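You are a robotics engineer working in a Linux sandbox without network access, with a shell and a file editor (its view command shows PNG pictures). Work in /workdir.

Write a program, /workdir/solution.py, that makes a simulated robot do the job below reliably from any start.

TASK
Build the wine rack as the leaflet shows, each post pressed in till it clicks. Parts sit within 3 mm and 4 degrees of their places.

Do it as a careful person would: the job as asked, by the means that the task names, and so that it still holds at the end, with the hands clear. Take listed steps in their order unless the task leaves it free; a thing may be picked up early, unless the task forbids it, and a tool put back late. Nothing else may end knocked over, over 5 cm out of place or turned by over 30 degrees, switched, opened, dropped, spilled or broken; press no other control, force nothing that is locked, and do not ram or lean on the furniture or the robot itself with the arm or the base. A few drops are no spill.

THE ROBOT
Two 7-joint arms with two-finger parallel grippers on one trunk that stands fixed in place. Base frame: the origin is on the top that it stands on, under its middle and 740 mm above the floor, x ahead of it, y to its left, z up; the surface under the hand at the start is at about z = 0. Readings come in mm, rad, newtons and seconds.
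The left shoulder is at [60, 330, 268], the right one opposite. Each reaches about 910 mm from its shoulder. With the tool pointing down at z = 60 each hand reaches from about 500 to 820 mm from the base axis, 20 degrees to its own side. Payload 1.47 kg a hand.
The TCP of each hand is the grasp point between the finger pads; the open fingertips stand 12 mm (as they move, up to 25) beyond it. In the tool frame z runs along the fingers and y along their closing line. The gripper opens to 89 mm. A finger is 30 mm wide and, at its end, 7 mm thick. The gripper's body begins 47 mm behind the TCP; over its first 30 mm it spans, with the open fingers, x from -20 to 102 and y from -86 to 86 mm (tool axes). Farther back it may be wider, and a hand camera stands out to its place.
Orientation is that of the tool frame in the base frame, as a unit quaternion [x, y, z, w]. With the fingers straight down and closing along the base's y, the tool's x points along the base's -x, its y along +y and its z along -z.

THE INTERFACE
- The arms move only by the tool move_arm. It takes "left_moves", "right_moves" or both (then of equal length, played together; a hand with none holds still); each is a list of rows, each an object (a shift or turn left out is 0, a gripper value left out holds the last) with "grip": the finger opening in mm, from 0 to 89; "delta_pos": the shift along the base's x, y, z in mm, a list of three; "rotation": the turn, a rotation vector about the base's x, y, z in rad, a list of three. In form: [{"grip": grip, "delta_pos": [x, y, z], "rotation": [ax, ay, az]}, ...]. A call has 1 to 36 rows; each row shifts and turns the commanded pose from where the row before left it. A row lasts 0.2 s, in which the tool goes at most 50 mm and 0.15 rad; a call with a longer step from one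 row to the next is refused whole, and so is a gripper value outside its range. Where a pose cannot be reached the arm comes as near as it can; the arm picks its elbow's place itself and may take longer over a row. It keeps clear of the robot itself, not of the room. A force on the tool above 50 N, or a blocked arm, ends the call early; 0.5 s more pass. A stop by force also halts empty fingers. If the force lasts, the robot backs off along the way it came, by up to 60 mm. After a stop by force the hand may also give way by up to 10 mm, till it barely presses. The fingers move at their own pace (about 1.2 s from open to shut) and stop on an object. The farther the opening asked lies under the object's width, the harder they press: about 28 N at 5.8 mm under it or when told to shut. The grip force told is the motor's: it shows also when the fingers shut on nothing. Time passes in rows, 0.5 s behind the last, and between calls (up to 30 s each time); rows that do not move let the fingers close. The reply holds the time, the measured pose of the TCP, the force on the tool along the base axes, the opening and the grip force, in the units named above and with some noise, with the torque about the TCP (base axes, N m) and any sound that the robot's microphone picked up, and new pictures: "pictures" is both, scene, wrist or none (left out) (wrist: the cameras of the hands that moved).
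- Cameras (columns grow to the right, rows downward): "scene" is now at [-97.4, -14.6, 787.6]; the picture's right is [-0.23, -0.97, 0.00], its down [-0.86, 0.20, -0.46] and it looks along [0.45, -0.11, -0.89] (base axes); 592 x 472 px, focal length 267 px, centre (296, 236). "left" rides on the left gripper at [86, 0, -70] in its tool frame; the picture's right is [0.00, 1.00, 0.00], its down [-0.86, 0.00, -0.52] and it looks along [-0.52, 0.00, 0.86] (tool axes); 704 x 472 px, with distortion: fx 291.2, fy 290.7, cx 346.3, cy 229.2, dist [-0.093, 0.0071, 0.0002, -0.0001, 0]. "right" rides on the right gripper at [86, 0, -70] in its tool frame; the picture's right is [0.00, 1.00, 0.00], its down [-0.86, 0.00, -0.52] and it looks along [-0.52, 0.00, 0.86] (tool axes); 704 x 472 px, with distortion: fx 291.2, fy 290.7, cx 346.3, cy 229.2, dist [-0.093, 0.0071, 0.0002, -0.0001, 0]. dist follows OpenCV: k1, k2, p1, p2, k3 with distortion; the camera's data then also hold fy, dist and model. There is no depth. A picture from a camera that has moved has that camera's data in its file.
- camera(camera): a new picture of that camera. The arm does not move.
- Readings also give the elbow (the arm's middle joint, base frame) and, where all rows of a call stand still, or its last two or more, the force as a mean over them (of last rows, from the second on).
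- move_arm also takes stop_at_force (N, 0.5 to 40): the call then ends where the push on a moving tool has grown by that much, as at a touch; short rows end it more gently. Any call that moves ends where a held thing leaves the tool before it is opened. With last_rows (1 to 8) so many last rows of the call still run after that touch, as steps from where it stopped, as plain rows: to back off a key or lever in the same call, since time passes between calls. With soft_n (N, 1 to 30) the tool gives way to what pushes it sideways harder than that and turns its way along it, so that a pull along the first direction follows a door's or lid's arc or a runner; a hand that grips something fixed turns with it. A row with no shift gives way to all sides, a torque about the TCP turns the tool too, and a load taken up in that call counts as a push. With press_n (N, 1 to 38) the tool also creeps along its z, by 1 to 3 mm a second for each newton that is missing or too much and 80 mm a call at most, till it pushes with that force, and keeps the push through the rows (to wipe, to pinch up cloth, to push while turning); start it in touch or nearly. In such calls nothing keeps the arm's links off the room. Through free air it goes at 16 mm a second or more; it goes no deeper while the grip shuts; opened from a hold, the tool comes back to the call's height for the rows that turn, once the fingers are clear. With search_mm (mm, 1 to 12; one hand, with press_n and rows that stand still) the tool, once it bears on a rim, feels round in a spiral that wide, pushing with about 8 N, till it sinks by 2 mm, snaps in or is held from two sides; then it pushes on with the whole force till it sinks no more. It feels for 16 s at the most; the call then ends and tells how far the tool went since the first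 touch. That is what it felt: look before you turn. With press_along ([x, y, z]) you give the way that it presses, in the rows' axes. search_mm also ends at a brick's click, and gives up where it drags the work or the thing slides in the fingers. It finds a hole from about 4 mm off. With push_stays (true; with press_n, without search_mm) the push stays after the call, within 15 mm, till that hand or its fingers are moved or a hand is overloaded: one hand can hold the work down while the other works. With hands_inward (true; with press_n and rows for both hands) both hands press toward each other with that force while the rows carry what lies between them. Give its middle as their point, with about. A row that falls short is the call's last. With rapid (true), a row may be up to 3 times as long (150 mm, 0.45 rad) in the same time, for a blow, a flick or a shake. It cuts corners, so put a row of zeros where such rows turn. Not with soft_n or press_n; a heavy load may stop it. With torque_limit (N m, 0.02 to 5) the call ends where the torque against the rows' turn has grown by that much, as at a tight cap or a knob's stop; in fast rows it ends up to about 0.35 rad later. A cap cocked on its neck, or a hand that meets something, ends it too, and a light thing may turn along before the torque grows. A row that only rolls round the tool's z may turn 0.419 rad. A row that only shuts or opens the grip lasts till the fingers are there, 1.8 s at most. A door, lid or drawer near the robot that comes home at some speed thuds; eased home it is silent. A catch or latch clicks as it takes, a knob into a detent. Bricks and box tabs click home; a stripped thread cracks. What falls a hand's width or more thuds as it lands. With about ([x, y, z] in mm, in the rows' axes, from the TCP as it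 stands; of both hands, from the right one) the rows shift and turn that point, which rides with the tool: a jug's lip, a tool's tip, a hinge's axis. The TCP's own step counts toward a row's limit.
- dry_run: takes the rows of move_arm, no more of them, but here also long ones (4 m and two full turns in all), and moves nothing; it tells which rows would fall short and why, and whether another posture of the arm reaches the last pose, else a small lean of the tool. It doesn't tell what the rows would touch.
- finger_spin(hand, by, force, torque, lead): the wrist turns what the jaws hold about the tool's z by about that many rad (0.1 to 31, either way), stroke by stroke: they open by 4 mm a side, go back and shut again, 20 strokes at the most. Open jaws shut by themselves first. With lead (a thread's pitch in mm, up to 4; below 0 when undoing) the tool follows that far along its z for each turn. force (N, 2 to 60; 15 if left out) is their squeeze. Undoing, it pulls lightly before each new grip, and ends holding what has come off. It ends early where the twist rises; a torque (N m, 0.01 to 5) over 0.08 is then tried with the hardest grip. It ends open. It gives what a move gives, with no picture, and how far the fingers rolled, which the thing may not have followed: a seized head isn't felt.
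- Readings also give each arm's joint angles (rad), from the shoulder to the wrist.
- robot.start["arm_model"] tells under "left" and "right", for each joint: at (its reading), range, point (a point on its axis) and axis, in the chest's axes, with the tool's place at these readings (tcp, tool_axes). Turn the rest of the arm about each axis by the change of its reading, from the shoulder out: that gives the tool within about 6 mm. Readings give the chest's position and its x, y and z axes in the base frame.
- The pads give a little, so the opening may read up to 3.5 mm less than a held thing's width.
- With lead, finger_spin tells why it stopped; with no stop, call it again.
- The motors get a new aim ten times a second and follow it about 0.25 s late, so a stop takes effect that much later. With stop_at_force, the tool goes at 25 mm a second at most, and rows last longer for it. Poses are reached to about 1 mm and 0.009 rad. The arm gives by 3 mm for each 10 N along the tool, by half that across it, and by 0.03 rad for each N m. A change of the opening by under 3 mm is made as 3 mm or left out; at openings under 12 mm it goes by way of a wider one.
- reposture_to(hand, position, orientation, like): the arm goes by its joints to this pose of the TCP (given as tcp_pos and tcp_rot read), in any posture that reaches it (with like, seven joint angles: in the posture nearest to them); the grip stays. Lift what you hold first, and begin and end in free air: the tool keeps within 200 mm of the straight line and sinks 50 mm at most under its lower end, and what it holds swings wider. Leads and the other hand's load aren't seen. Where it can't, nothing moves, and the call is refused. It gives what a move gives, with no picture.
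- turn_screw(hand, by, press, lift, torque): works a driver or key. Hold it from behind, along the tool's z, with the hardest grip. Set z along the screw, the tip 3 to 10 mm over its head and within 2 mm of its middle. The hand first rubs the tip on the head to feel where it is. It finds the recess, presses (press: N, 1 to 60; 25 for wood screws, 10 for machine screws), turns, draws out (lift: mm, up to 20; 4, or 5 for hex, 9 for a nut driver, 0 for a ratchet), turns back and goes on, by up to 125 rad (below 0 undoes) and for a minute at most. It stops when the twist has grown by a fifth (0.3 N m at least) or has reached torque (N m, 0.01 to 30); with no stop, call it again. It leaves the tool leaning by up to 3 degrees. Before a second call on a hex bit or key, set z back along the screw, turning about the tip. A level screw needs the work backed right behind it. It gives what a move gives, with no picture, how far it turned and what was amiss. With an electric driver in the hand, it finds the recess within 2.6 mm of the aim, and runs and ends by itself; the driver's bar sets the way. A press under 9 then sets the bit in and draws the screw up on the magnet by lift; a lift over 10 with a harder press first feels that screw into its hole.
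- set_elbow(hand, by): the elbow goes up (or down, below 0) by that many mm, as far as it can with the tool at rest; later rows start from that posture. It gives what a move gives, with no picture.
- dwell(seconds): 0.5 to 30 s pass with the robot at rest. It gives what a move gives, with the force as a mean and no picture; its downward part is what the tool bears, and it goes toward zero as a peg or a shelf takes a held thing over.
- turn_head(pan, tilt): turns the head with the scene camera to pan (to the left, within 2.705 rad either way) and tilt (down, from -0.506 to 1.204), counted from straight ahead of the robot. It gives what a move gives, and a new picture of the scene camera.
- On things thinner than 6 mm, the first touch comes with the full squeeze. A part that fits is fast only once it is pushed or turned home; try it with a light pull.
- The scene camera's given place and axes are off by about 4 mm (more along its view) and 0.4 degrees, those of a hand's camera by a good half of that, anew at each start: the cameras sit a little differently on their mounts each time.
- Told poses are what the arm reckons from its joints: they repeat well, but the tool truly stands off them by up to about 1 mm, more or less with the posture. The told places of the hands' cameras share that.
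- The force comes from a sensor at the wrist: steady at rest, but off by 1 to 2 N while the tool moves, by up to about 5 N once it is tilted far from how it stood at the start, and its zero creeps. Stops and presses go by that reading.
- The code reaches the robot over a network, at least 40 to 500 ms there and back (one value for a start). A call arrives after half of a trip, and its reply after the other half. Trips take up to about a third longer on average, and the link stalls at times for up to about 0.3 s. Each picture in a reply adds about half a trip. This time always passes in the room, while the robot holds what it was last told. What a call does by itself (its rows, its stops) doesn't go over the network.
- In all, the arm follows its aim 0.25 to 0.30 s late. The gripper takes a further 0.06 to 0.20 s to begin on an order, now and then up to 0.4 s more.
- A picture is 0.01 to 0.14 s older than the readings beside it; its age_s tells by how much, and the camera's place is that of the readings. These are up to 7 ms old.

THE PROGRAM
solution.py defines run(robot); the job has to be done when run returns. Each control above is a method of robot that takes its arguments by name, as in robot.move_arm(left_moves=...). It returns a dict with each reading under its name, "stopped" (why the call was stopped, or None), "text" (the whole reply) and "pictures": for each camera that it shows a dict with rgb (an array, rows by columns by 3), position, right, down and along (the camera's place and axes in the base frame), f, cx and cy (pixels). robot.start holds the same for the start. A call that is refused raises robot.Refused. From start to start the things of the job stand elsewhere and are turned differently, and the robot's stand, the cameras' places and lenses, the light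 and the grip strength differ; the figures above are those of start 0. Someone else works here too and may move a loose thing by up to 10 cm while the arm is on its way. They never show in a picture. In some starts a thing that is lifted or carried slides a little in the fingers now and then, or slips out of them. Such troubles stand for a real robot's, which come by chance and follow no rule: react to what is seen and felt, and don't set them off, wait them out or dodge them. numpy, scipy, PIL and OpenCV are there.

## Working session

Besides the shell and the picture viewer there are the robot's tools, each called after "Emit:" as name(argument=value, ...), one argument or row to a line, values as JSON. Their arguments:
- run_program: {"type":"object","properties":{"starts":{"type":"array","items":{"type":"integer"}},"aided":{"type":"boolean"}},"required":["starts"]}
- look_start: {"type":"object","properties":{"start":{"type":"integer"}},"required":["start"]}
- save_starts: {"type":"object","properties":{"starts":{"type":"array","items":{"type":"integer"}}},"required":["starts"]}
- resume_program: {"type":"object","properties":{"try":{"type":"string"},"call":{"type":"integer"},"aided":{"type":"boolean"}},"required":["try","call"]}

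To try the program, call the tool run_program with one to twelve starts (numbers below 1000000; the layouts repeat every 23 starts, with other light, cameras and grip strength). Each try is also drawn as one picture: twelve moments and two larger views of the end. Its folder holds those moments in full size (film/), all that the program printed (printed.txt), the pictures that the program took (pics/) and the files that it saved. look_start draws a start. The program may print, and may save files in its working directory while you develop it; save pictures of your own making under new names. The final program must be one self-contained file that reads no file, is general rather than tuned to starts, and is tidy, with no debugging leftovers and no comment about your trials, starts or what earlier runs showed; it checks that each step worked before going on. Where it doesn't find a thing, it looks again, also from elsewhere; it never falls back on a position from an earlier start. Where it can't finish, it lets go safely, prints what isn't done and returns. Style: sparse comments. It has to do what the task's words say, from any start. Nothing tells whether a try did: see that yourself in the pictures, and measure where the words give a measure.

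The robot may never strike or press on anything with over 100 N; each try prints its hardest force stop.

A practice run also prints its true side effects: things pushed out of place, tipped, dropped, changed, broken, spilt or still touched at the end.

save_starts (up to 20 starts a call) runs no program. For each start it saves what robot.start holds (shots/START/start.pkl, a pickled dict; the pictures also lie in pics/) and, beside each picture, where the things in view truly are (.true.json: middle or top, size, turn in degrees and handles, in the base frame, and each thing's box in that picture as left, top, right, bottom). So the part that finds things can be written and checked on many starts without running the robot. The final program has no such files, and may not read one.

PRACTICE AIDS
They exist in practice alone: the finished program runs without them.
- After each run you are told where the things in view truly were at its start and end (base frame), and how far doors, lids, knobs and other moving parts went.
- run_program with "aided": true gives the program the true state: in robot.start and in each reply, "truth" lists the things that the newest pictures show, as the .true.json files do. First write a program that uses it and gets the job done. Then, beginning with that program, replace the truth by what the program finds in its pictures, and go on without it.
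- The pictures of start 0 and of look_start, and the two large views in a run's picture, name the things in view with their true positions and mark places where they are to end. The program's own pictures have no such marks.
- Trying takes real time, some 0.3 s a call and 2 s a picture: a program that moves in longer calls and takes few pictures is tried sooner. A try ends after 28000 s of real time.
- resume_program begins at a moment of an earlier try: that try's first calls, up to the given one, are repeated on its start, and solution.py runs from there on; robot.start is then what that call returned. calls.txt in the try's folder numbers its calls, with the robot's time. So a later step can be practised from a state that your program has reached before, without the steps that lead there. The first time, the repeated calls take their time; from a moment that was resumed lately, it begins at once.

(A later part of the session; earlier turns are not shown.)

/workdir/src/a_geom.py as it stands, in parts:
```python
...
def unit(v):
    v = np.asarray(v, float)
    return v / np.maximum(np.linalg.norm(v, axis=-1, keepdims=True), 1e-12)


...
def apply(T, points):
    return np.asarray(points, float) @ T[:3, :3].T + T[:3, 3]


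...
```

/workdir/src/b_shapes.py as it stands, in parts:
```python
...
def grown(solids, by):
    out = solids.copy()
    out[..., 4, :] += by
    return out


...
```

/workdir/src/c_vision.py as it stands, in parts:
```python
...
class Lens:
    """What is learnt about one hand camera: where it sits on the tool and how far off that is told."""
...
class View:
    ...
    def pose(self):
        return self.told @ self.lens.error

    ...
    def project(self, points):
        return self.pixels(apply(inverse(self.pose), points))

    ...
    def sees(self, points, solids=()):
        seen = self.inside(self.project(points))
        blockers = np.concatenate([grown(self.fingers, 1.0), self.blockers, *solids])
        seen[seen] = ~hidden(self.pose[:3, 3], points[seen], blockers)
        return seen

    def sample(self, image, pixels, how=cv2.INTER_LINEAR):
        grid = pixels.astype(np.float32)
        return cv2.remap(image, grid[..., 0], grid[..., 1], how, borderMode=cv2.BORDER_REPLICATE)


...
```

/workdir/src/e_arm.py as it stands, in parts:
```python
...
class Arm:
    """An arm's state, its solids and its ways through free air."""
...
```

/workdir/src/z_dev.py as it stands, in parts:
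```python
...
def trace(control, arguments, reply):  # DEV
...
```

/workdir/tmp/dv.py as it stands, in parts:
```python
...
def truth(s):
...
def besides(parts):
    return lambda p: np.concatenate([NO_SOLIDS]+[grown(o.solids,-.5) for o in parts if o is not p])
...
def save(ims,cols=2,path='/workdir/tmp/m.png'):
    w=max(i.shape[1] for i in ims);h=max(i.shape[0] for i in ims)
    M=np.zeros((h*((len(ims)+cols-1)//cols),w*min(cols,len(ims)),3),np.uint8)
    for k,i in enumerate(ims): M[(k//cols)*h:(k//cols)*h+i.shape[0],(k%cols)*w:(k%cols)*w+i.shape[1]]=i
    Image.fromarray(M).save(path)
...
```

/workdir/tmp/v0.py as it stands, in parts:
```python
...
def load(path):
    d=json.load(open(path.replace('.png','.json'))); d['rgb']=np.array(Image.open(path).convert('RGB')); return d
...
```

Emit:
run_program(
  starts=[23,24,25,26,27,28,29,30,31,32,33,34],
)

```text
start 23: the program ran to its end; ended at 44 s after 33 calls; force stops 0; side effects: none; picture: runs/010_start23/film.png
truly, at the start (base frame, mm): wine rack base middle [338.0, -184.0, 18.0], turned 58.0 degrees; neck rail middle [314.0, 33.0, 18.0], turned -2.0 degrees; bottle rail middle [301.0, -393.0, 18.0], turned -1.0 degrees; neck rail middle [92.0, 71.0, 18.0], turned -97.0 degrees; bottle rail middle [182.0, -448.0, 18.0], turned 4.0 degrees; neck rail middle [495.0, 118.0, 18.0], turned -3.0 degrees; bottle rail middle [328.0, -506.0, 18.0], turned 3.0 degrees; top bar middle [279.0, 330.0, 11.0], turned -41.0 degrees; top bar middle [294.0, -710.0, 16.0], turned 132.0 degrees; rack post middle [195.0, 185.0, 51.0], turned -90.0 degrees; rack post middle [260.0, 185.0, 51.0], turned -90.0 degrees; rack post middle [195.0, -565.0, 51.0], turned -90.0 degrees; rack post middle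 [260.0, -565.0, 51.0], turned -90.0 degrees; rack post middle [325.0, 185.0, 51.0], turned -90.0 degrees; rack post middle [390.0, 185.0, 51.0], turned -90.0 degrees; rack post middle [325.0, -565.0, 51.0], turned -90.0 degrees
truly, at the end (base frame, mm): wine rack base middle [338.0, -184.0, 18.0], turned 58.0 degrees; neck rail middle [314.0, 33.0, 18.0], turned -2.0 degrees; bottle rail middle [301.0, -393.0, 18.0], turned -1.0 degrees; neck rail middle [92.0, 71.0, 18.0], turned -97.0 degrees; bottle rail middle [182.0, -448.0, 18.0], turned 4.0 degrees; neck rail middle [495.0, 118.0, 18.0], turned -3.0 degrees; bottle rail middle [328.0, -506.0, 18.0], turned 3.0 degrees; top bar middle [279.0, 330.0, 11.0], turned -41.0 degrees; top bar middle [294.0, -710.0, 16.0], turned 132.0 degrees; rack post middle [195.0, 185.0, 51.0], turned -90.0 degrees; rack post middle [260.0, 185.0, 51.0], turned -90.0 degrees; rack post middle [195.0, -565.0, 51.0], turned -90.0 degrees; rack post middle [260.0, -565.0, 51.0], turned -90.0 degrees; rack post middle [325.0, 185.0, 51.0], turned -90.0 degrees; rack post middle [390.0, 185.0, 51.0], turned -90.0 degrees; rack post middle [325.0, -565.0, 51.0], turned -90.0 degrees

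start 24: the program ran to its end; ended at 51 s after 35 calls; force stops 0; side effects: none; picture: runs/010_start24/film.png
truly, at the start (base frame, mm): wine rack base middle [234.0, 81.0, 18.0], turned 93.0 degrees; neck rail middle [414.0, 74.0, 18.0], turned -115.0 degrees; bottle rail middle [242.0, -114.0, 18.0], turned 179.0 degrees; neck rail middle [356.0, 272.0, 18.0], turned -8.0 degrees; bottle rail middle [273.0, -181.0, 18.0], turned -1.0 degrees; neck rail middle [302.0, 379.0, 18.0], turned 3.0 degrees; bottle rail middle [329.0, -254.0, 18.0], turned 5.0 degrees; top bar middle [261.0, 521.0, 19.0], turned -58.0 degrees; top bar middle [370.0, -478.0, 16.0], turned 52.0 degrees; rack post middle [245.0, 435.0, 51.0], turned -90.0 degrees; rack post middle [310.0, 435.0, 51.0], turned -90.0 degrees; rack post middle [245.0, -315.0, 51.0], turned -90.0 degrees; rack post middle [310.0, -315.0, 51.0], turned -90.0 degrees; rack post middle [375.0, 435.0, 51.0], turned -90.0 degrees; rack post middle [440.0, 435.0, 51.0], turned -90.0 degrees; rack post middle [375.0, -315.0, 51.0], turned -90.0 degrees
truly, at the end (base frame, mm): wine rack base middle [234.0, 81.0, 18.0], turned 93.0 degrees; neck rail middle [414.0, 74.0, 18.0], turned -115.0 degrees; bottle rail middle [242.0, -114.0, 18.0], turned 179.0 degrees; neck rail middle [356.0, 272.0, 18.0], turned -8.0 degrees; bottle rail middle [273.0, -181.0, 18.0], turned -1.0 degrees; neck rail middle [302.0, 379.0, 18.0], turned 3.0 degrees; bottle rail middle [329.0, -254.0, 18.0], turned 5.0 degrees; top bar middle [261.0, 521.0, 19.0], turned -58.0 degrees; top bar middle [370.0, -478.0, 16.0], turned 52.0 degrees; rack post middle [245.0, 435.0, 51.0], turned -90.0 degrees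; rack post middle [310.0, 435.0, 51.0], turned -90.0 degrees; rack post middle [245.0, -315.0, 51.0], turned -90.0 degrees; rack post middle [310.0, -315.0, 51.0], turned -90.0 degrees; rack post middle [375.0, 435.0, 51.0], turned -90.0 degrees; rack post middle [440.0, 435.0, 51.0], turned -90.0 degrees; rack post middle [375.0, -315.0, 51.0], turned -90.0 degrees

start 25: the program ran to its end; ended at 45 s after 33 calls; force stops 0; side effects: none; picture: runs/010_start25/film.png
truly, at the start (base frame, mm): wine rack base middle [238.0, -95.0, 18.0], turned -26.0 degrees; neck rail middle [595.0, -12.0, 18.0], turned 34.0 degrees; bottle rail middle [349.0, -280.0, 18.0], turned -8.0 degrees; neck rail middle [319.0, 180.0, 18.0], turned 155.0 degrees; bottle rail middle [349.0, -356.0, 18.0], turned -1.0 degrees; neck rail middle [365.0, 440.0, 18.0], turned 9.0 degrees; bottle rail middle [301.0, -409.0, 18.0], turned -2.0 degrees; top bar middle [546.0, 265.0, 16.0], turned 114.0 degrees; top bar middle [430.0, -624.0, 16.0], turned 115.0 degrees; rack post middle [245.0, 285.0, 51.0], turned -90.0 degrees; rack post middle [310.0, 285.0, 51.0], turned -90.0 degrees; rack post middle [245.0, -465.0, 51.0], turned -90.0 degrees; rack post middle [310.0, -465.0, 51.0], turned -90.0 degrees; rack post middle [375.0, 285.0, 51.0], turned -90.0 degrees; rack post middle [440.0, 285.0, 51.0], turned -90.0 degrees; rack post middle [375.0, -465.0, 51.0], turned -90.0 degrees
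truly, at the end (base frame, mm): wine rack base middle [238.0, -95.0, 18.0], turned -26.0 degrees; neck rail middle [595.0, -12.0, 18.0], turned 34.0 degrees; bottle rail middle [349.0, -280.0, 18.0], turned -8.0 degrees; neck rail middle [319.0, 180.0, 18.0], turned 155.0 degrees; bottle rail middle [349.0, -356.0, 18.0], turned -1.0 degrees; neck rail middle [365.0, 440.0, 18.0], turned 9.0 degrees; bottle rail middle [301.0, -409.0, 18.0], turned -2.0 degrees; top bar middle [546.0, 265.0, 16.0], turned 114.0 degrees; top bar middle [430.0, -624.0, 16.0], turned 115.0 degrees; rack post middle [245.0, 285.0, 51.0], turned -90.0 degrees; rack post middle [310.0, 285.0, 51.0], turned -90.0 degrees; rack post middle [245.0, -465.0, 51.0], turned -90.0 degrees; rack post middle [310.0, -465.0, 51.0], turned -90.0 degrees; rack post middle [375.0, 285.0, 51.0], turned -90.0 degrees; rack post middle [440.0, 285.0, 51.0], turned -90.0 degrees; rack post middle [375.0, -465.0, 51.0], turned -90.0 degrees

start 26: the program ran to its end; ended at 60 s after 35 calls; force stops 0; side effects: none; picture: runs/010_start26/film.png
truly, at the start (base frame, mm): wine rack base middle [261.0, 117.0, 18.0], turned -10.0 degrees; neck rail middle [335.0, 274.0, 18.0], turned 0.0 degrees; bottle rail middle [373.0, -117.0, 18.0], turned -34.0 degrees; neck rail middle [384.0, 321.0, 18.0], turned -2.0 degrees; bottle rail middle [517.0, -203.0, 18.0], turned -92.0 degrees; neck rail middle [310.0, 378.0, 18.0], turned 2.0 degrees; bottle rail middle [291.0, -249.0, 18.0], turned 8.0 degrees; top bar middle [183.0, 528.0, 16.0], turned 110.0 degrees; top bar middle [429.0, -439.0, 11.0], turned 105.0 degrees; rack post middle [245.0, 435.0, 51.0], turned -90.0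 degrees; rack post middle [310.0, 435.0, 51.0], turned -90.0 degrees; rack post middle [245.0, -315.0, 51.0], turned -90.0 degrees; rack post middle [310.0, -315.0, 51.0], turned -90.0 degrees; rack post middle [375.0, 435.0, 51.0], turned -90.0 degrees; rack post middle [440.0, 435.0, 51.0], turned -90.0 degrees; rack post middle [375.0, -315.0, 51.0], turned -90.0 degrees
truly, at the end (base frame, mm): wine rack base middle [261.0, 117.0, 18.0], turned -10.0 degrees; neck rail middle [335.0, 274.0, 18.0], turned 0.0 degrees; bottle rail middle [373.0, -117.0, 18.0], turned -34.0 degrees; neck rail middle [384.0, 321.0, 18.0], turned -2.0 degrees; bottle rail middle [517.0, -203.0, 18.0], turned -92.0 degrees; neck rail middle [310.0, 378.0, 18.0], turned 2.0 degrees; bottle rail middle [291.0, -249.0, 18.0], turned 8.0 degrees; top bar middle [183.0, 528.0, 16.0], turned 110.0 degrees; top bar middle [429.0, -439.0, 11.0], turned 105.0 degrees; rack post middle [245.0, 435.0, 51.0], turned -90.0 degrees; rack post middle [310.0, 435.0, 51.0], turned -90.0 degrees; rack post middle [245.0, -315.0, 51.0], turned -90.0 degrees; rack post middle [310.0, -315.0, 51.0], turned -90.0 degrees; rack post middle [375.0, 435.0, 51.0], turned -90.0 degrees; rack post middle [440.0, 435.0, 51.0], turned -90.0 degrees; rack post middle [375.0, -315.0, 51.0], turned -90.0 degrees

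start 27: the program ran to its end; ended at 49 s after 34 calls; force stops 0; side effects: none; picture: runs/010_start27/film.png
truly, at the start (base frame, mm): wine rack base middle [338.0, 130.0, 18.0], turned -73.0 degrees; neck rail middle [290.0, 331.0, 18.0], turned 3.0 degrees; bottle rail middle [142.0, 119.0, 18.0], turned 76.0 degrees; neck rail middle [333.0, 382.0, 18.0], turned 3.0 degrees; bottle rail middle [359.0, -123.0, 18.0], turned 4.0 degrees; neck rail middle [208.0, 448.0, 18.0], turned 1.0 degrees; bottle rail middle [136.0, -151.0, 18.0], turned 95.0 degrees; top bar middle [410.0, 668.0, 16.0], turned 99.0 degrees; top bar middle [335.0, -373.0, 16.0], turned 99.0 degrees; rack post middle [245.0, 535.0, 51.0], turned -90.0 degrees; rack post middle [310.0, 535.0, 51.0], turned -90.0 degrees; rack post middle [245.0, -215.0, 51.0], turned -90.0 degrees; rack post middle [310.0, -215.0, 51.0], turned -90.0 degrees; rack post middle [375.0, 535.0, 51.0], turned -90.0 degrees; rack post middle [440.0, 535.0, 51.0], turned -90.0 degrees; rack post middle [375.0, -215.0, 51.0], turned -90.0 degrees
truly, at the end (base frame, mm): wine rack base middle [338.0, 130.0, 18.0], turned -73.0 degrees; neck rail middle [290.0, 331.0, 18.0], turned 3.0 degrees; bottle rail middle [142.0, 119.0, 18.0], turned 76.0 degrees; neck rail middle [333.0, 382.0, 18.0], turned 3.0 degrees; bottle rail middle [359.0, -123.0, 18.0], turned 4.0 degrees; neck rail middle [208.0, 448.0, 18.0], turned 1.0 degrees; bottle rail middle [136.0, -151.0, 18.0], turned 95.0 degrees; top bar middle [410.0, 668.0, 16.0], turned 99.0 degrees; top bar middle [335.0, -373.0, 16.0], turned 99.0 degrees; rack post middle [245.0, 535.0, 51.0], turned -90.0 degrees; rack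 post middle [310.0, 535.0, 51.0], turned -90.0 degrees; rack post middle [245.0, -215.0, 51.0], turned -90.0 degrees; rack post middle [310.0, -215.0, 51.0], turned -90.0 degrees; rack post middle [375.0, 535.0, 51.0], turned -90.0 degrees; rack post middle [440.0, 535.0, 51.0], turned -90.0 degrees; rack post middle [375.0, -215.0, 51.0], turned -90.0 degrees

start 28: the program ran to its end; ended at 50 s after 35 calls; force stops 0; side effects: none; picture: runs/010_start28/film.png
truly, at the start (base frame, mm): wine rack base middle [280.0, 85.0, 18.0], turned -69.0 degrees; neck rail middle [528.0, 151.0, 18.0], turned -57.0 degrees; bottle rail middle [262.0, -106.0, 18.0], turned -1.0 degrees; neck rail middle [357.0, 580.0, 18.0], turned 158.0 degrees; bottle rail middle [237.0, -200.0, 18.0], turned -1.0 degrees; neck rail middle [601.0, 363.0, 18.0], turned 171.0 degrees; bottle rail middle [302.0, -265.0, 18.0], turned -5.0 degrees; top bar middle [343.0, 495.0, 20.0], turned -90.0 degrees; top bar middle [269.0, -436.0, 11.0], turned -60.0 degrees; rack post middle [245.0, 435.0, 51.0], turned -90.0 degrees; rack post middle [310.0, 435.0, 51.0], turned -90.0 degrees; rack post middle [245.0, -315.0, 51.0], turned -90.0 degrees; rack post middle [310.0, -315.0, 51.0], turned -90.0 degrees; rack post middle [375.0, 435.0, 51.0], turned -90.0 degrees; rack post middle [440.0, 435.0, 51.0], turned -90.0 degrees; rack post middle [375.0, -315.0, 51.0], turned -90.0 degrees
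truly, at the end (base frame, mm): wine rack base middle [280.0, 85.0, 18.0], turned -69.0 degrees; neck rail middle [528.0, 151.0, 18.0], turned -57.0 degrees; bottle rail middle [262.0, -106.0, 18.0], turned -1.0 degrees; neck rail middle [357.0, 580.0, 18.0], turned 158.0 degrees; bottle rail middle [237.0, -200.0, 18.0], turned -1.0 degrees; neck rail middle [601.0, 363.0, 18.0], turned 171.0 degrees; bottle rail middle [302.0, -265.0, 18.0], turned -5.0 degrees; top bar middle [343.0, 495.0, 20.0], turned -90.0 degrees; top bar middle [269.0, -436.0, 11.0], turned -60.0 degrees; rack post middle [245.0, 435.0, 51.0], turned -90.0 degrees; rack post middle [310.0, 435.0, 51.0], turned -90.0 degrees; rack post middle [245.0, -315.0, 51.0], turned -90.0 degrees; rack post middle [310.0, -315.0, 51.0], turned -90.0 degrees; rack post middle [375.0, 435.0, 51.0], turned -90.0 degrees; rack post middle [440.0, 435.0, 51.0], turned -90.0 degrees; rack post middle [375.0, -315.0, 51.0], turned -90.0 degrees

start 29: the program ran to its end; ended at 56 s after 35 calls; force stops 0; side effects: none; picture: runs/010_start29/film.png
truly, at the start (base frame, mm): wine rack base middle [471.0, 110.0, 18.0], turned 179.0 degrees; neck rail middle [331.0, 245.0, 18.0], turned 6.0 degrees; bottle rail middle [382.0, -90.0, 18.0], turned 164.0 degrees; neck rail middle [306.0, 337.0, 18.0], turned -164.0 degrees; bottle rail middle [356.0, -176.0, 18.0], turned 178.0 degrees; neck rail middle [551.0, 350.0, 18.0], turned 62.0 degrees; bottle rail middle [314.0, -251.0, 18.0], turned -3.0 degrees; top bar middle [381.0, 575.0, 16.0], turned 107.0 degrees; top bar middle [324.0, -459.0, 18.0], turned -28.0 degrees; rack post middle [245.0, 435.0, 51.0], turned -90.0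 degrees; rack post middle [310.0, 435.0, 51.0], turned -90.0 degrees; rack post middle [245.0, -315.0, 51.0], turned -90.0 degrees; rack post middle [310.0, -315.0, 51.0], turned -90.0 degrees; rack post middle [375.0, 435.0, 51.0], turned -90.0 degrees; rack post middle [440.0, 435.0, 51.0], turned -90.0 degrees; rack post middle [375.0, -315.0, 51.0], turned -90.0 degrees
truly, at the end (base frame, mm): wine rack base middle [471.0, 110.0, 18.0], turned 179.0 degrees; neck rail middle [331.0, 245.0, 18.0], turned 6.0 degrees; bottle rail middle [382.0, -90.0, 18.0], turned 164.0 degrees; neck rail middle [306.0, 337.0, 18.0], turned -164.0 degrees; bottle rail middle [356.0, -176.0, 18.0], turned 178.0 degrees; neck rail middle [551.0, 350.0, 18.0], turned 62.0 degrees; bottle rail middle [314.0, -251.0, 18.0], turned -3.0 degrees; top bar middle [381.0, 575.0, 16.0], turned 107.0 degrees; top bar middle [324.0, -459.0, 18.0], turned -28.0 degrees; rack post middle [245.0, 435.0, 51.0], turned -90.0 degrees; rack post middle [310.0, 435.0, 51.0], turned -90.0 degrees; rack post middle [245.0, -315.0, 51.0], turned -90.0 degrees; rack post middle [310.0, -315.0, 51.0], turned -90.0 degrees; rack post middle [375.0, 435.0, 51.0], turned -90.0 degrees; rack post middle [440.0, 435.0, 51.0], turned -90.0 degrees; rack post middle [375.0, -315.0, 51.0], turned -90.0 degrees

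start 30: the program ran to its end; ended at 56 s after 33 calls; force stops 0; side effects: none; picture: runs/010_start30/film.png
truly, at the start (base frame, mm): wine rack base middle [206.0, -84.0, 18.0], turned 67.0 degrees; neck rail middle [414.0, -1.0, 18.0], turned 93.0 degrees; bottle rail middle [483.0, 37.0, 18.0], turned -81.0 degrees; neck rail middle [221.0, 174.0, 18.0], turned 180.0 degrees; bottle rail middle [340.0, -285.0, 18.0], turned -8.0 degrees; neck rail middle [471.0, 263.0, 18.0], turned 12.0 degrees; bottle rail middle [416.0, -356.0, 18.0], turned 179.0 degrees; top bar middle [401.0, 495.0, 16.0], turned 70.0 degrees; top bar middle [343.0, -475.0, 20.0], turned -90.0 degrees; rack post middle [245.0, 335.0, 51.0], turned -90.0 degrees; rack post middle [310.0, 335.0, 51.0], turned -90.0 degrees; rack post middle [245.0, -415.0, 51.0], turned -90.0 degrees; rack post middle [310.0, -415.0, 51.0], turned -90.0 degrees; rack post middle [375.0, 335.0, 51.0], turned -90.0 degrees; rack post middle [440.0, 335.0, 51.0], turned -90.0 degrees; rack post middle [375.0, -415.0, 51.0], turned -90.0 degrees
truly, at the end (base frame, mm): wine rack base middle [206.0, -84.0, 18.0], turned 67.0 degrees; neck rail middle [414.0, -1.0, 18.0], turned 93.0 degrees; bottle rail middle [483.0, 37.0, 18.0], turned -81.0 degrees; neck rail middle [221.0, 174.0, 18.0], turned 180.0 degrees; bottle rail middle [340.0, -285.0, 18.0], turned -8.0 degrees; neck rail middle [471.0, 263.0, 18.0], turned 12.0 degrees; bottle rail middle [416.0, -356.0, 18.0], turned 179.0 degrees; top bar middle [401.0, 495.0, 16.0], turned 70.0 degrees; top bar middle [343.0, -475.0, 20.0], turned -90.0 degrees; rack post middle [245.0, 335.0, 51.0], turned -90.0 degrees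; rack post middle [310.0, 335.0, 51.0], turned -90.0 degrees; rack post middle [245.0, -415.0, 51.0], turned -90.0 degrees; rack post middle [310.0, -415.0, 51.0], turned -90.0 degrees; rack post middle [375.0, 335.0, 51.0], turned -90.0 degrees; rack post middle [440.0, 335.0, 51.0], turned -90.0 degrees; rack post middle [375.0, -415.0, 51.0], turned -90.0 degrees

start 31: the program ran to its end; ended at 59 s after 34 calls; force stops 0; side effects: none; picture: runs/010_start31/film.png
truly, at the start (base frame, mm): wine rack base middle [296.0, 175.0, 18.0], turned 175.0 degrees; neck rail middle [317.0, 336.0, 18.0], turned 11.0 degrees; bottle rail middle [351.0, -12.0, 18.0], turned 15.0 degrees; neck rail middle [245.0, 411.0, 18.0], turned -7.0 degrees; bottle rail middle [120.0, -83.0, 18.0], turned 73.0 degrees; neck rail middle [297.0, 472.0, 18.0], turned -1.0 degrees; bottle rail middle [354.0, -116.0, 18.0], turned 11.0 degrees; top bar middle [343.0, 595.0, 20.0], turned -90.0 degrees; top bar middle [323.0, -341.0, 16.0], turned 104.0 degrees; rack post middle [245.0, 535.0, 51.0], turned -90.0 degrees; rack post middle [310.0, 535.0, 51.0], turned -90.0 degrees; rack post middle [245.0, -215.0, 51.0], turned -90.0 degrees; rack post middle [310.0, -215.0, 51.0], turned -90.0 degrees; rack post middle [375.0, 535.0, 51.0], turned -90.0 degrees; rack post middle [440.0, 535.0, 51.0], turned -90.0 degrees; rack post middle [375.0, -215.0, 51.0], turned -90.0 degrees
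truly, at the end (base frame, mm): wine rack base middle [296.0, 175.0, 18.0], turned 175.0 degrees; neck rail middle [317.0, 336.0, 18.0], turned 11.0 degrees; bottle rail middle [351.0, -12.0, 18.0], turned 15.0 degrees; neck rail middle [245.0, 411.0, 18.0], turned -7.0 degrees; bottle rail middle [120.0, -83.0, 18.0], turned 73.0 degrees; neck rail middle [297.0, 472.0, 18.0], turned -1.0 degrees; bottle rail middle [354.0, -116.0, 18.0], turned 11.0 degrees; top bar middle [343.0, 595.0, 20.0], turned -90.0 degrees; top bar middle [323.0, -341.0, 16.0], turned 104.0 degrees; rack post middle [245.0, 535.0, 51.0], turned -90.0 degrees; rack post middle [310.0, 535.0, 51.0], turned -90.0 degrees; rack post middle [245.0, -215.0, 51.0], turned -90.0 degrees; rack post middle [310.0, -215.0, 51.0], turned -90.0 degrees; rack post middle [375.0, 535.0, 51.0], turned -90.0 degrees; rack post middle [440.0, 535.0, 51.0], turned -90.0 degrees; rack post middle [375.0, -215.0, 51.0], turned -90.0 degrees

start 32: the program ran to its end; ended at 59 s after 33 calls; force stops 0; side effects: none; picture: runs/010_start32/film.png
truly, at the start (base frame, mm): wine rack base middle [257.0, -35.0, 18.0], turned -134.0 degrees; neck rail middle [267.0, 163.0, 18.0], turned -5.0 degrees; bottle rail middle [305.0, -238.0, 18.0], turned -4.0 degrees; neck rail middle [350.0, 212.0, 18.0], turned 0.0 degrees; bottle rail middle [353.0, -305.0, 18.0], turned 0.0 degrees; neck rail middle [315.0, 262.0, 18.0], turned -3.0 degrees; bottle rail middle [389.0, -361.0, 18.0], turned 0.0 degrees; top bar middle [602.0, 269.0, 16.0], turned 30.0 degrees; top bar middle [371.0, -581.0, 16.0], turned -50.0 degrees; rack post middle [245.0, 335.0, 51.0], turned -90.0 degrees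; rack post middle [310.0, 335.0, 51.0], turned -90.0 degrees; rack post middle [245.0, -415.0, 51.0], turned -90.0 degrees; rack post middle [310.0, -415.0, 51.0], turned -90.0 degrees; rack post middle [375.0, 335.0, 51.0], turned -90.0 degrees; rack post middle [440.0, 335.0, 51.0], turned -90.0 degrees; rack post middle [375.0, -415.0, 51.0], turned -90.0 degrees
truly, at the end (base frame, mm): wine rack base middle [257.0, -35.0, 18.0], turned -134.0 degrees; neck rail middle [267.0, 163.0, 18.0], turned -5.0 degrees; bottle rail middle [305.0, -238.0, 18.0], turned -4.0 degrees; neck rail middle [350.0, 212.0, 18.0], turned 0.0 degrees; bottle rail middle [353.0, -305.0, 18.0], turned 0.0 degrees; neck rail middle [315.0, 262.0, 18.0], turned -3.0 degrees; bottle rail middle [389.0, -361.0, 18.0], turned 0.0 degrees; top bar middle [602.0, 269.0, 16.0], turned 30.0 degrees; top bar middle [371.0, -581.0, 16.0], turned -50.0 degrees; rack post middle [245.0, 335.0, 51.0], turned -90.0 degrees; rack post middle [310.0, 335.0, 51.0], turned -90.0 degrees; rack post middle [245.0, -415.0, 51.0], turned -90.0 degrees; rack post middle [310.0, -415.0, 51.0], turned -90.0 degrees; rack post middle [375.0, 335.0, 51.0], turned -90.0 degrees; rack post middle [440.0, 335.0, 51.0], turned -90.0 degrees; rack post middle [375.0, -415.0, 51.0], turned -90.0 degrees

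start 33: the program ran to its end; ended at 66 s after 35 calls; force stops 0; side effects: none; picture: runs/010_start33/film.png
truly, at the start (base frame, mm): wine rack base middle [389.0, 255.0, 18.0], turned -3.0 degrees; neck rail middle [436.0, 404.0, 18.0], turned -177.0 degrees; bottle rail middle [319.0, -94.0, 18.0], turned -4.0 degrees; neck rail middle [190.0, 85.0, 18.0], turned 91.0 degrees; bottle rail middle [300.0, -142.0, 18.0], turned 0.0 degrees; bottle rail middle [319.0, -197.0, 18.0], turned 1.0 degrees; top bar middle [322.0, 629.0, 18.0], turned -27.0 degrees; top bar middle [292.0, -325.0, 20.0], turned -90.0 degrees; rack post middle [195.0, 485.0, 51.0], turned -90.0 degrees; rack post middle [260.0, 485.0, 51.0], turned -90.0 degrees; rack post middle [195.0, -265.0, 51.0], turned -90.0 degrees; rack post middle [260.0, -265.0, 51.0], turned -90.0 degrees; rack post middle [325.0, 485.0, 51.0], turned -90.0 degrees; rack post middle [390.0, 485.0, 51.0], turned -90.0 degrees; rack post middle [325.0, -265.0, 51.0], turned -90.0 degrees; rack post middle [390.0, -265.0, 51.0], turned -90.0 degrees
truly, at the end (base frame, mm): wine rack base middle [389.0, 255.0, 18.0], turned -3.0 degrees; neck rail middle [436.0, 404.0, 18.0], turned -177.0 degrees; bottle rail middle [319.0, -94.0, 18.0], turned -4.0 degrees; neck rail middle [190.0, 85.0, 18.0], turned 91.0 degrees; bottle rail middle [300.0, -142.0, 18.0], turned 0.0 degrees; neck rail middle [46.0, 513.0, 18.0], turned -53.0 degrees; bottle rail middle [319.0, -197.0, 18.0], turned 1.0 degrees; top bar middle [322.0, 629.0, 18.0], turned -27.0 degrees; top bar middle [292.0, -325.0, 20.0], turned -90.0 degrees; rack post middle [195.0, 485.0, 51.0], turned -90.0 degrees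; rack post middle [260.0, 485.0, 51.0], turned -90.0 degrees; rack post middle [195.0, -265.0, 51.0], turned -90.0 degrees; rack post middle [260.0, -265.0, 51.0], turned -90.0 degrees; rack post middle [325.0, 485.0, 51.0], turned -90.0 degrees; rack post middle [390.0, 485.0, 51.0], turned -90.0 degrees; rack post middle [325.0, -265.0, 51.0], turned -90.0 degrees

start 34: the program ran to its end; ended at 57 s after 34 calls; force stops 0; side effects: none; picture: runs/010_start34/film.png
truly, at the start (base frame, mm): wine rack base middle [405.0, 136.0, 18.0], turned 92.0 degrees; neck rail middle [292.0, 316.0, 18.0], turned -176.0 degrees; bottle rail middle [248.0, 13.0, 18.0], turned -91.0 degrees; neck rail middle [288.0, 397.0, 18.0], turned -9.0 degrees; bottle rail middle [134.0, -99.0, 18.0], turned 110.0 degrees; neck rail middle [315.0, 466.0, 18.0], turned -2.0 degrees; bottle rail middle [502.0, -281.0, 18.0], turned -85.0 degrees; top bar middle [354.0, 693.0, 16.0], turned 91.0 degrees; top bar middle [306.0, -364.0, 16.0], turned 100.0 degrees; rack post middle [245.0, 535.0, 51.0], turned -90.0 degrees; rack post middle [310.0, 535.0, 51.0], turned -90.0 degrees; rack post middle [245.0, -215.0, 51.0], turned -90.0 degrees; rack post middle [310.0, -215.0, 51.0], turned -90.0 degrees; rack post middle [375.0, 535.0, 51.0], turned -90.0 degrees; rack post middle [440.0, 535.0, 51.0], turned -90.0 degrees; rack post middle [375.0, -215.0, 51.0], turned -90.0 degrees
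truly, at the end (base frame, mm): wine rack base middle [405.0, 136.0, 18.0], turned 92.0 degrees; neck rail middle [292.0, 316.0, 18.0], turned -176.0 degrees; bottle rail middle [248.0, 13.0, 18.0], turned -91.0 degrees; neck rail middle [288.0, 397.0, 18.0], turned -9.0 degrees; bottle rail middle [134.0, -99.0, 18.0], turned 110.0 degrees; neck rail middle [315.0, 466.0, 18.0], turned -2.0 degrees; bottle rail middle [502.0, -281.0, 18.0], turned -85.0 degrees; top bar middle [354.0, 693.0, 16.0], turned 91.0 degrees; top bar middle [306.0, -364.0, 16.0], turned 100.0 degrees; rack post middle [245.0, 535.0, 51.0], turned -90.0 degrees; rack post middle [310.0, 535.0, 51.0], turned -90.0 degrees; rack post middle [245.0, -215.0, 51.0], turned -90.0 degrees; rack post middle [310.0, -215.0, 51.0], turned -90.0 degrees; rack post middle [375.0, 535.0, 51.0], turned -90.0 degrees; rack post middle [440.0, 535.0, 51.0], turned -90.0 degrees; rack post middle [375.0, -215.0, 51.0], turned -90.0 degrees
```

```bash
cd /workdir; grep -h "rep dq" runs/010_*/trace.txt | awk '{print $6}' | sort -n | tail -5; cat runs/010_*/printed.txt | head; ls runs/010_start23
```

```text
0.09
0.09
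0.10
0.10
0.17
calls.txt
film
film.png
pics
printed.txt
shots.pkl
solution.py
trace.txt
```

```bash
cd /workdir
cat >> tmp/dv.py <<'EOF'
import glob,os
def shots(run):
    d='/workdir/runs/'+run; S=pickle.load(open(d+'/shots.pkl','rb'))
    P=[p for p in sorted(glob.glob(d+'/pics/*.png'),key=lambda p:int(os.path.basename(p).split('_')[0])) if not os.path.basename(p).startswith('000') and 'scene' not in p]
    for s,p in zip(S,P): s['path']=p
    return S
def mkview(s,lenses):
    v=View(dict(s['meta'],rgb=np.array(Image.open(s['path']).convert('RGB'))),lenses.setdefault(s['hand'],Lens()),s['pose'],s['opening']); v.blockers=s['blockers']; v.hand=s['hand']; v.shot=s
    return v
def views(run):
    L={}; return [mkview(s,L) for s in shots(run)]
EOF
cd tmp && cat > c1.py <<'EOF'
from dv import *
D={}
for s in range(23,35):
    V=views(f'010_start{s}'); parts=truth(s); b=besides(parts)
    g=np.stack(np.meshgrid(np.arange(-20,480,15.),np.arange(-400,400,15.),[0.]),-1).reshape(-1,3)
    allsol=np.concatenate([grown(p.solids,12) for p in parts])
    whites={}
    for v in V:
        ok=v.sees(g,[allsol]); 
        if ok.sum()>50:
            c=v.sample(v.image,v.project(g[ok])[None])[0]; v.w=np.median(c,0); whites.setdefault(v.hand,[]).append(v.w); v.tc=c
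    print(s,{h:np.round(np.array(w)[:,[0,1,2]]).astype(int).tolist()[:4] for h,w in whites.items()})
    for v in V:
        if not hasattr(v,'w'): continue
        D.setdefault('table',[]).append(v.tc/v.w)
        for p in parts:
            P=apply(p.pose,p.shape.skin[:,0]); N=p.shape.skin[:,1]@p.pose[:3,:3].T
            ok=((unit(v.pose[:3,3]-P)*N).sum(1)>.6); ok[ok]=v.sees(P[ok]+N[ok]*1.5,[np.concatenate([grown(o.solids,5) for o in parts if o is not p]),grown(p.solids,-1)])
            if ok.any(): D.setdefault(p.shape.colour,[]).append(v.sample(v.image,v.project(P[ok]-N[ok]*3)[None])[0]/v.w)
D={k:np.concatenate(v) for k,v in D.items()}; pickle.dump(D,open('col.pkl','wb'))
cols=dict(table=(128,128,255),base=(255,128,0),pine=(255,255,120),walnut=(160,60,160),black=(0,255,0),red=(255,0,0),ochre=(0,200,200))
ims=[np.zeros((600,600,3),np.uint8) for _ in range(3)]
for k,c in D.items():
    l=np.log(np.maximum(c,0)+.04); f=np.stack([l.mean(1),l[:,0]-l[:,1],l[:,1]-l[:,2]],1)
    print(k,len(c),np.percentile(f,[5,25,50,75,95],axis=0).T.round(2).tolist())
    f=f[np.random.default_rng(0).permutation(len(f))[:1500]]
    u=np.clip((f-[-2.2,-.3,-.4])/[3,1.6,1.4]*600,0,598).astype(int)
    for im,(i,j) in zip(ims,((1,0),(2,0),(1,2))):
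        for d in (0,1): im[599-u[:,j],u[:,i]+d]=cols[k]
save(ims,3)
EOF
python c1.py
```

```text
23 {'left': [[167, 177, 168], [144, 153, 145], [182, 191, 182], [199, 209, 200]], 'right': [[160, 168, 160], [161, 170, 161], [193, 200, 191], [171, 177, 168]]}
24 {'left': [[141, 146, 143], [130, 135, 131], [162, 168, 163], [155, 160, 156]], 'right': [[129, 133, 129], [147, 153, 148], [167, 173, 168], [160, 166, 161]]}
25 {'left': [[159, 154, 147], [145, 141, 134], [159, 154, 146], [169, 164, 156]], 'right': [[151, 161, 164], [150, 161, 163], [145, 155, 157], [152, 163, 166]]}
26 {'left': [[129, 139, 139], [126, 136, 136], [152, 163, 163], [174, 188, 188]], 'right': [[152, 147, 139], [159, 153, 145], [146, 141, 134], [169, 163, 154]]}
27 {'left': [[141, 147, 146], [151, 157, 155], [170, 177, 174], [167, 174, 173]], 'right': [[131, 138, 140], [160, 170, 171], [159, 168, 169], [132, 138, 140]]}
28 {'left': [[131, 140, 135], [134, 142, 137], [147, 158, 152], [151, 161, 154]], 'right': [[132, 131, 119], [160, 159, 145], [174, 175, 157], [161, 160, 145]]}
29 {'left': [[141, 151, 160], [134, 143, 152], [180, 191, 201], [171, 182, 191]], 'right': [[158, 171, 180], [164, 178, 186], [161, 175, 183], [153, 167, 175]]}
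30 {'left': [[143, 147, 137], [145, 150, 139], [157, 161, 150], [173, 177, 164]], 'right': [[144, 149, 142], [153, 158, 150], [185, 191, 182], [164, 168, 160]]}
31 {'left': [[128, 129, 130], [137, 138, 139], [157, 158, 158], [175, 178, 179]], 'right': [[134, 143, 142], [149, 159, 157], [146, 155, 153], [153, 163, 161]]}
32 {'left': [[150, 154, 152], [139, 143, 141], [193, 197, 194], [201, 205, 201]], 'right': [[177, 185, 188], [162, 169, 173], [189, 197, 199], [191, 198, 200]]}
33 {'left': [[141, 143, 140], [166, 168, 166], [188, 190, 186], [181, 183, 180]], 'right': [[132, 134, 127], [176, 180, 170], [177, 179, 169], [167, 168, 158]]}
34 {'left': [[154, 151, 142], [155, 151, 141], [174, 170, 159], [171, 167, 155]], 'right': [[130, 129, 121], [158, 157, 148], [166, 164, 155], [137, 134, 127]]}
table 47464 [[-0.22, -0.04, 0.04, 0.1, 0.17], [-0.01, -0.01, -0.0, 0.01, 0.01], [-0.01, -0.0, 0.0, 0.0, 0.01]]
base 3607 [[-0.52, -0.43, -0.35, -0.25, -0.15], [0.32, 0.34, 0.35, 0.36, 0.38], [0.4, 0.43, 0.44, 0.47, 0.5]]
pine 3752 [[-0.5, -0.09, 0.19, 0.29, 0.39], [0.05, 0.11, 0.15, 0.2, 0.24], [0.18, 0.26, 0.31, 0.36, 0.4]]
red 1930 [[-1.13, -0.77, -0.67, -0.59, -0.41], [0.38, 0.95, 1.02, 1.06, 1.12], [-0.16, -0.14, -0.12, -0.09, -0.0]]
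ochre 2350 [[-0.39, -0.21, -0.12, -0.03, 0.07], [0.19, 0.24, 0.26, 0.28, 0.29], [0.41, 0.44, 0.46, 0.48, 0.51]]
walnut 4597 [[-1.59, -1.23, -0.83, -0.69, -0.56], [0.3, 0.36, 0.4, 0.42, 0.45], [0.2, 0.27, 0.32, 0.36, 0.4]]
black 2149 [[-1.6, -1.43, -1.3, -1.09, -0.88], [0.03, 0.06, 0.08, 0.12, 0.19], [0.02, 0.04, 0.07, 0.12, 0.26]]
```

View /workdir/tmp/m.png

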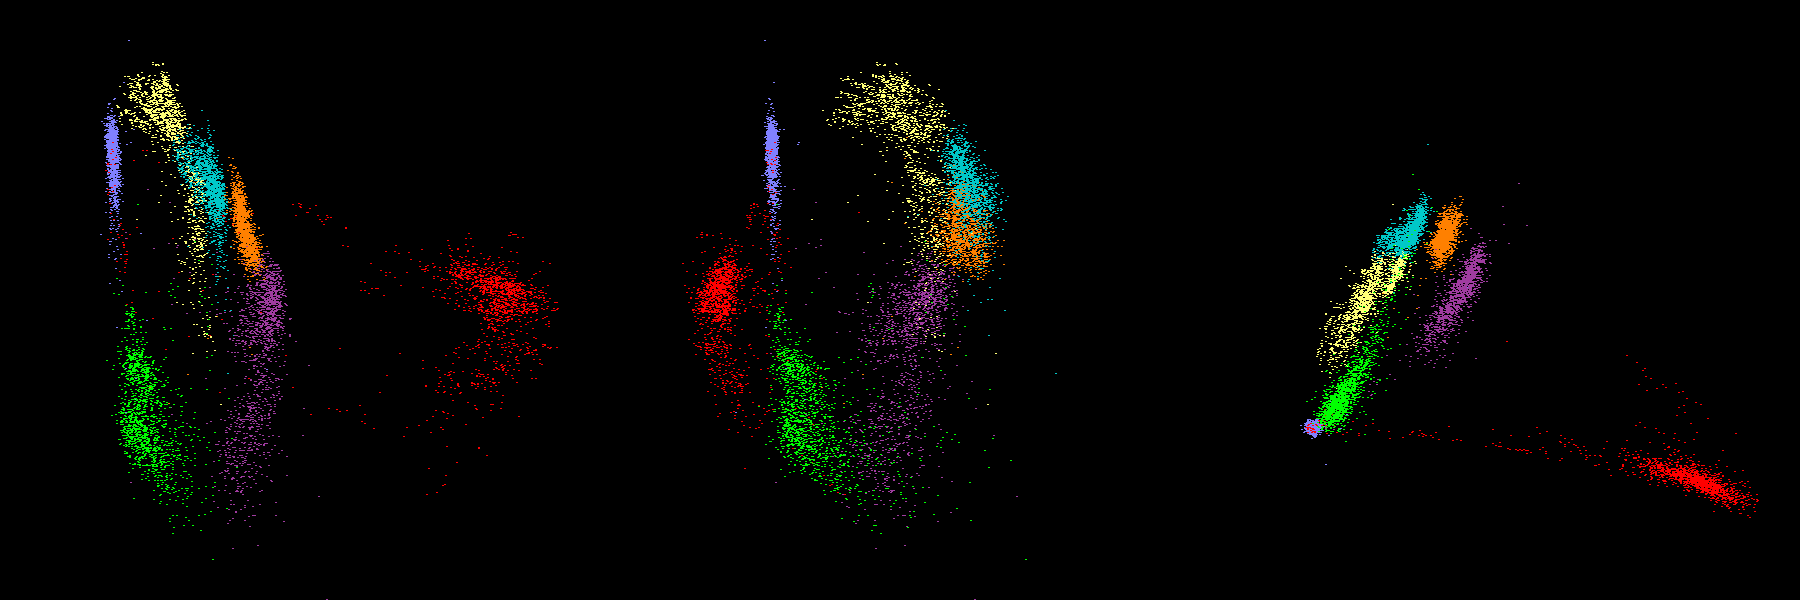

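```bash
cd /workdir/tmp && python - <<'EOF'
from dv import *
V=views('010_start23')
ims=[np.clip(v.image,0,255).astype(np.uint8) for v in V]
sc=np.array(Image.open('../shots/0/pics/000_scene.png').convert('RGB'))
save([ims[0],ims[2],ims[6],ims[8],ims[9],ims[10],cv2.resize(sc[20:256,230:582],None,fx=2,fy=2,interpolation=cv2.INTER_CUBIC),np.array(Image.open('../shots/0/pics/000_left.png').convert('RGB')),np.array(Image.open('../shots/0/pics/000_right.png').convert('RGB'))],3)
EOF
```

```text
(no output)
```

View /workdir/tmp/m.png

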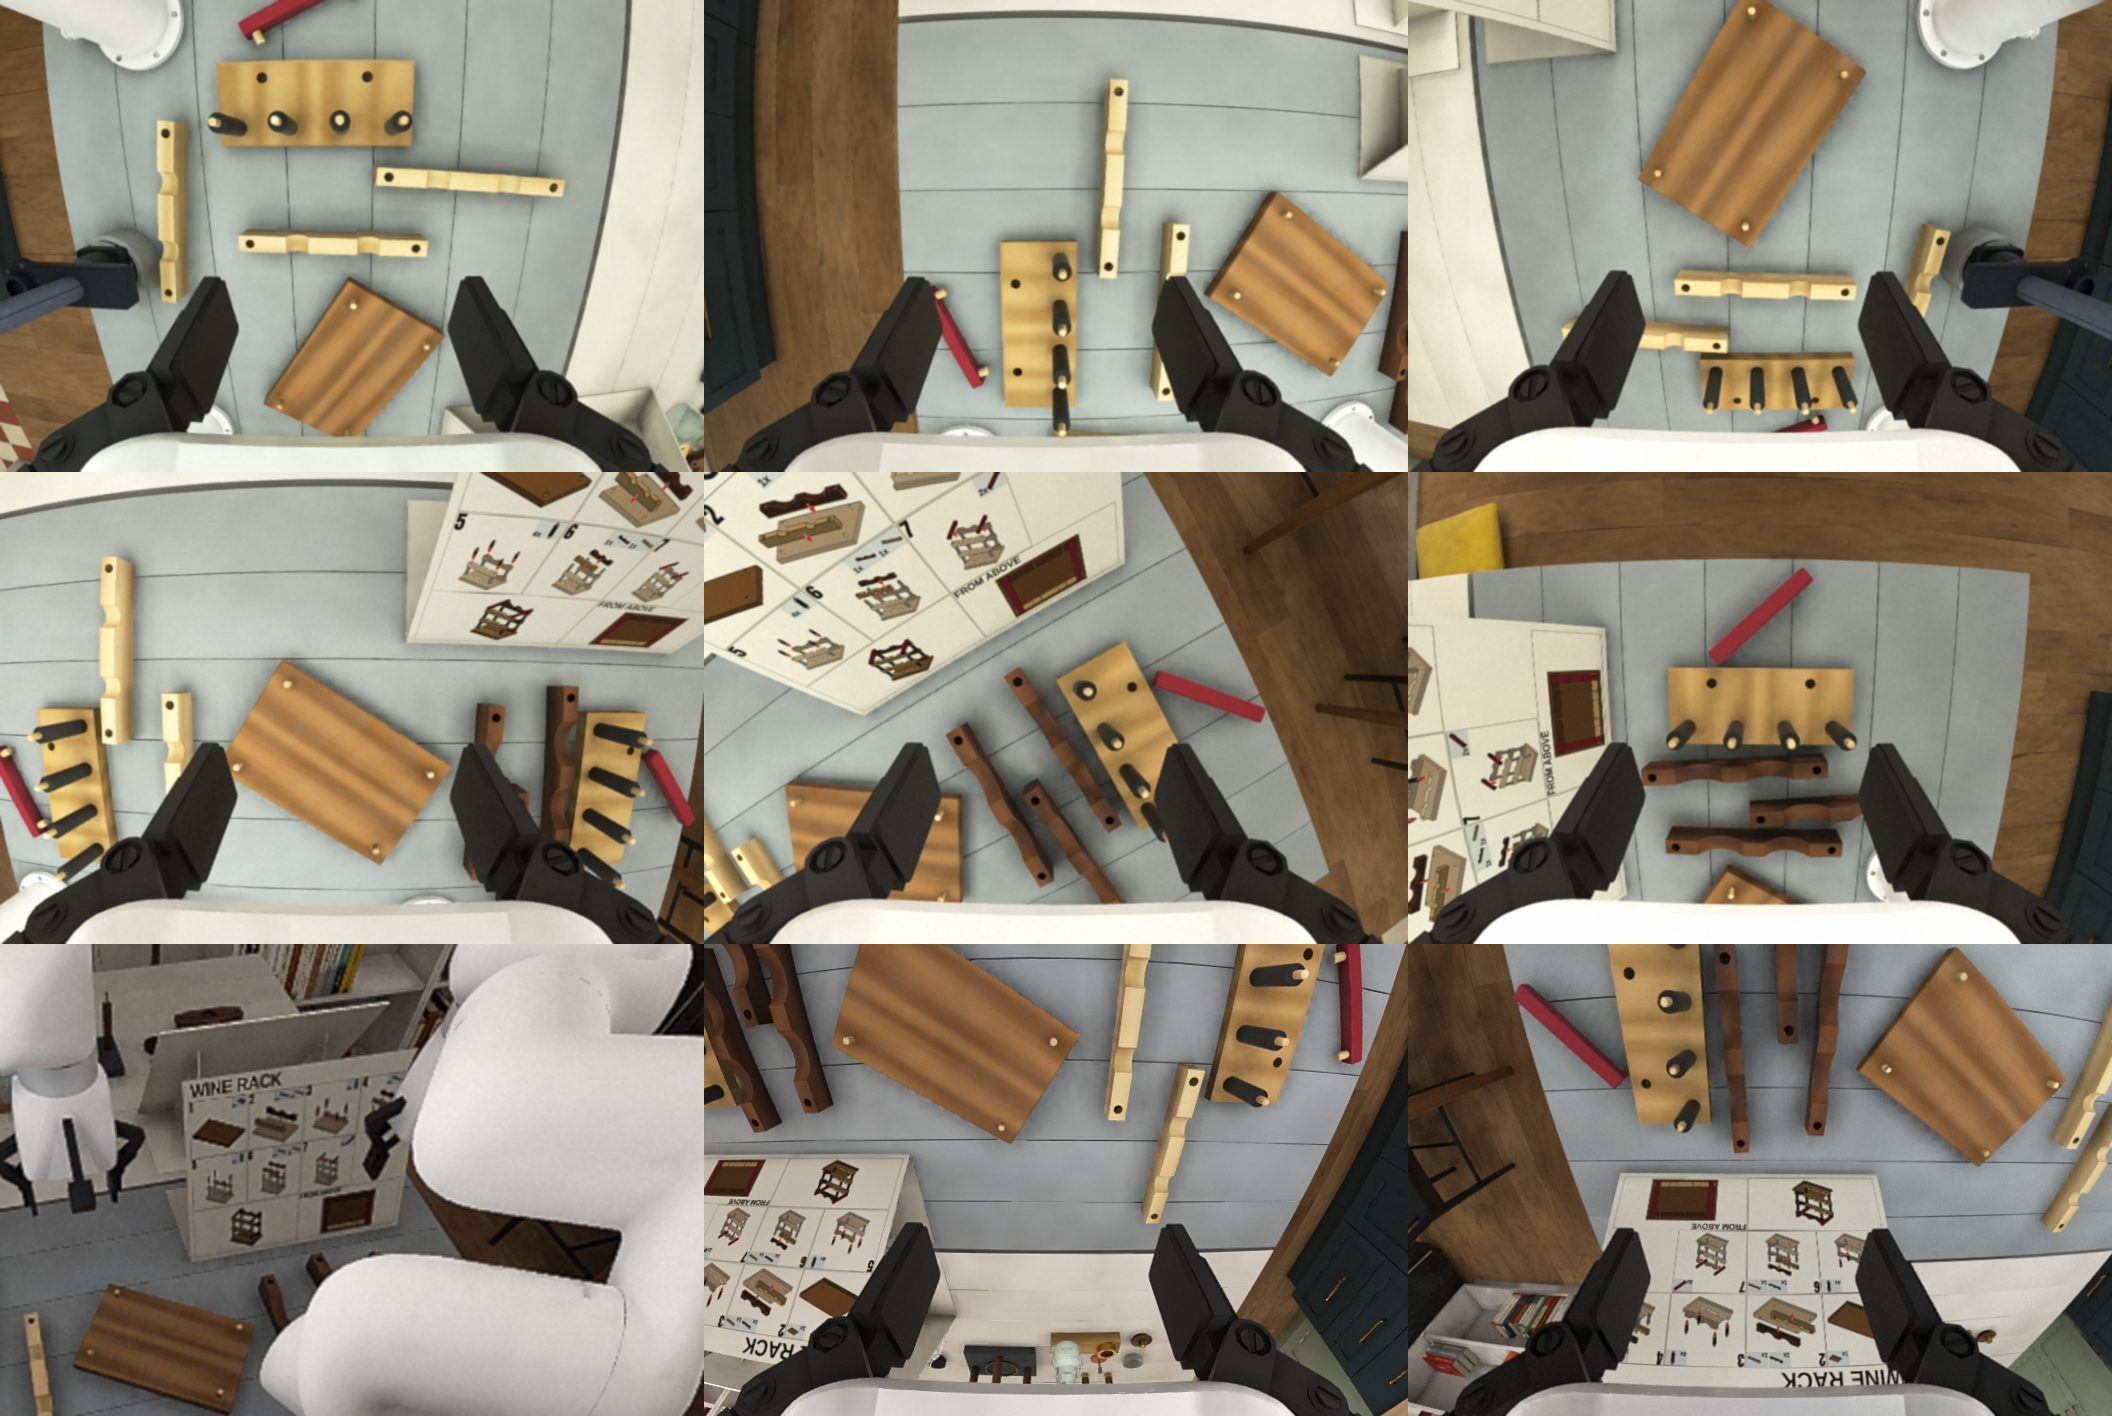

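```bash
cd /workdir/tmp && python - <<'EOF'
from dv import *
import v0
def ray(d,u):
    K=np.array([[d['f'],0,d['cx']],[0,d.get('fy',d['f']),d['cy']],[0,0,1]]); x=cv2.undistortPoints(np.array([[u]],float),K,np.array(d.get('dist',[0.]*5)))[0,0]
    return np.array(d['position']),np.array([d['right'],d['down'],d['along']]).T@np.r_[x,1]
def gr(d,u): o,w=ray(d,u); return o-w*o[2]/w[2]
S,L,R=[v0.load(f'../shots/0/pics/000_{c}.png') for c in ('scene','left','right')]
a,b=gr(R,(470,231)),gr(R,(212,230)); print(a,b,np.linalg.norm(a-b),gr(L,(204,211)),gr(S,(325,177)))
n=unit(a-b); o,w=ray(S,(321,89)); print('top',o+w*((a-o)@n)/(w@n)-a)
o,w=ray(L,(140,428)); print('top',o+w*((a-o)@n)/(w@n)-a)
sh=shots('010_start23')
print('plate',gr(sh[2]['meta'],(1360-704,178)),gr(sh[2]['meta'],(1358-704,56)),gr(sh[8]['meta'],(408,641-472)),gr(sh[8]['meta'],(407,501-472)))
V=views('010_start23'); v=V[9]
w=v.image[330:350,215:235].reshape(-1,3).mean(0); w=v.image[180:190,270:285].reshape(-1,3).mean(0)
for vv,(x,y),(tx,ty) in ((V[9],(150,130),(275,185)),(V[8],(430,150),(300,100)),(V[2],(670,110),(560,130)),(V[0],(680,150),(520,100)),(V[6],(130,10),(150,150)),(V[6],(650,10),(500,120))):
    l=np.log(vv.image[y,x]/vv.image[ty,tx]+.04)-np.log(1.04); print(np.round([l.mean(),l[0]-l[1],l[1]-l[2]],2))
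EOF
```

```text
[ 512.92 -275.73    0.  ] [ 511.24 -702.23    0.  ] 426.5096999400043 [ 509.66 -288.57    0.  ] [ 521.13 -271.45    0.  ]
top [158.58  -0.62 250.26]
top [105.3   -0.41 276.68]
plate [ 511.58 -280.68    0.  ] [ 701.78 -277.96    0.  ] [ 513.79 -284.41    0.  ] [ 703.82 -282.13    0.  ]
[0.35 0.05 0.06]
[0.33 0.05 0.05]
[-0.09  0.07  0.09]
[0.25 0.06 0.03]
[0.13 0.06 0.1 ]
[0.17 0.04 0.01]
```

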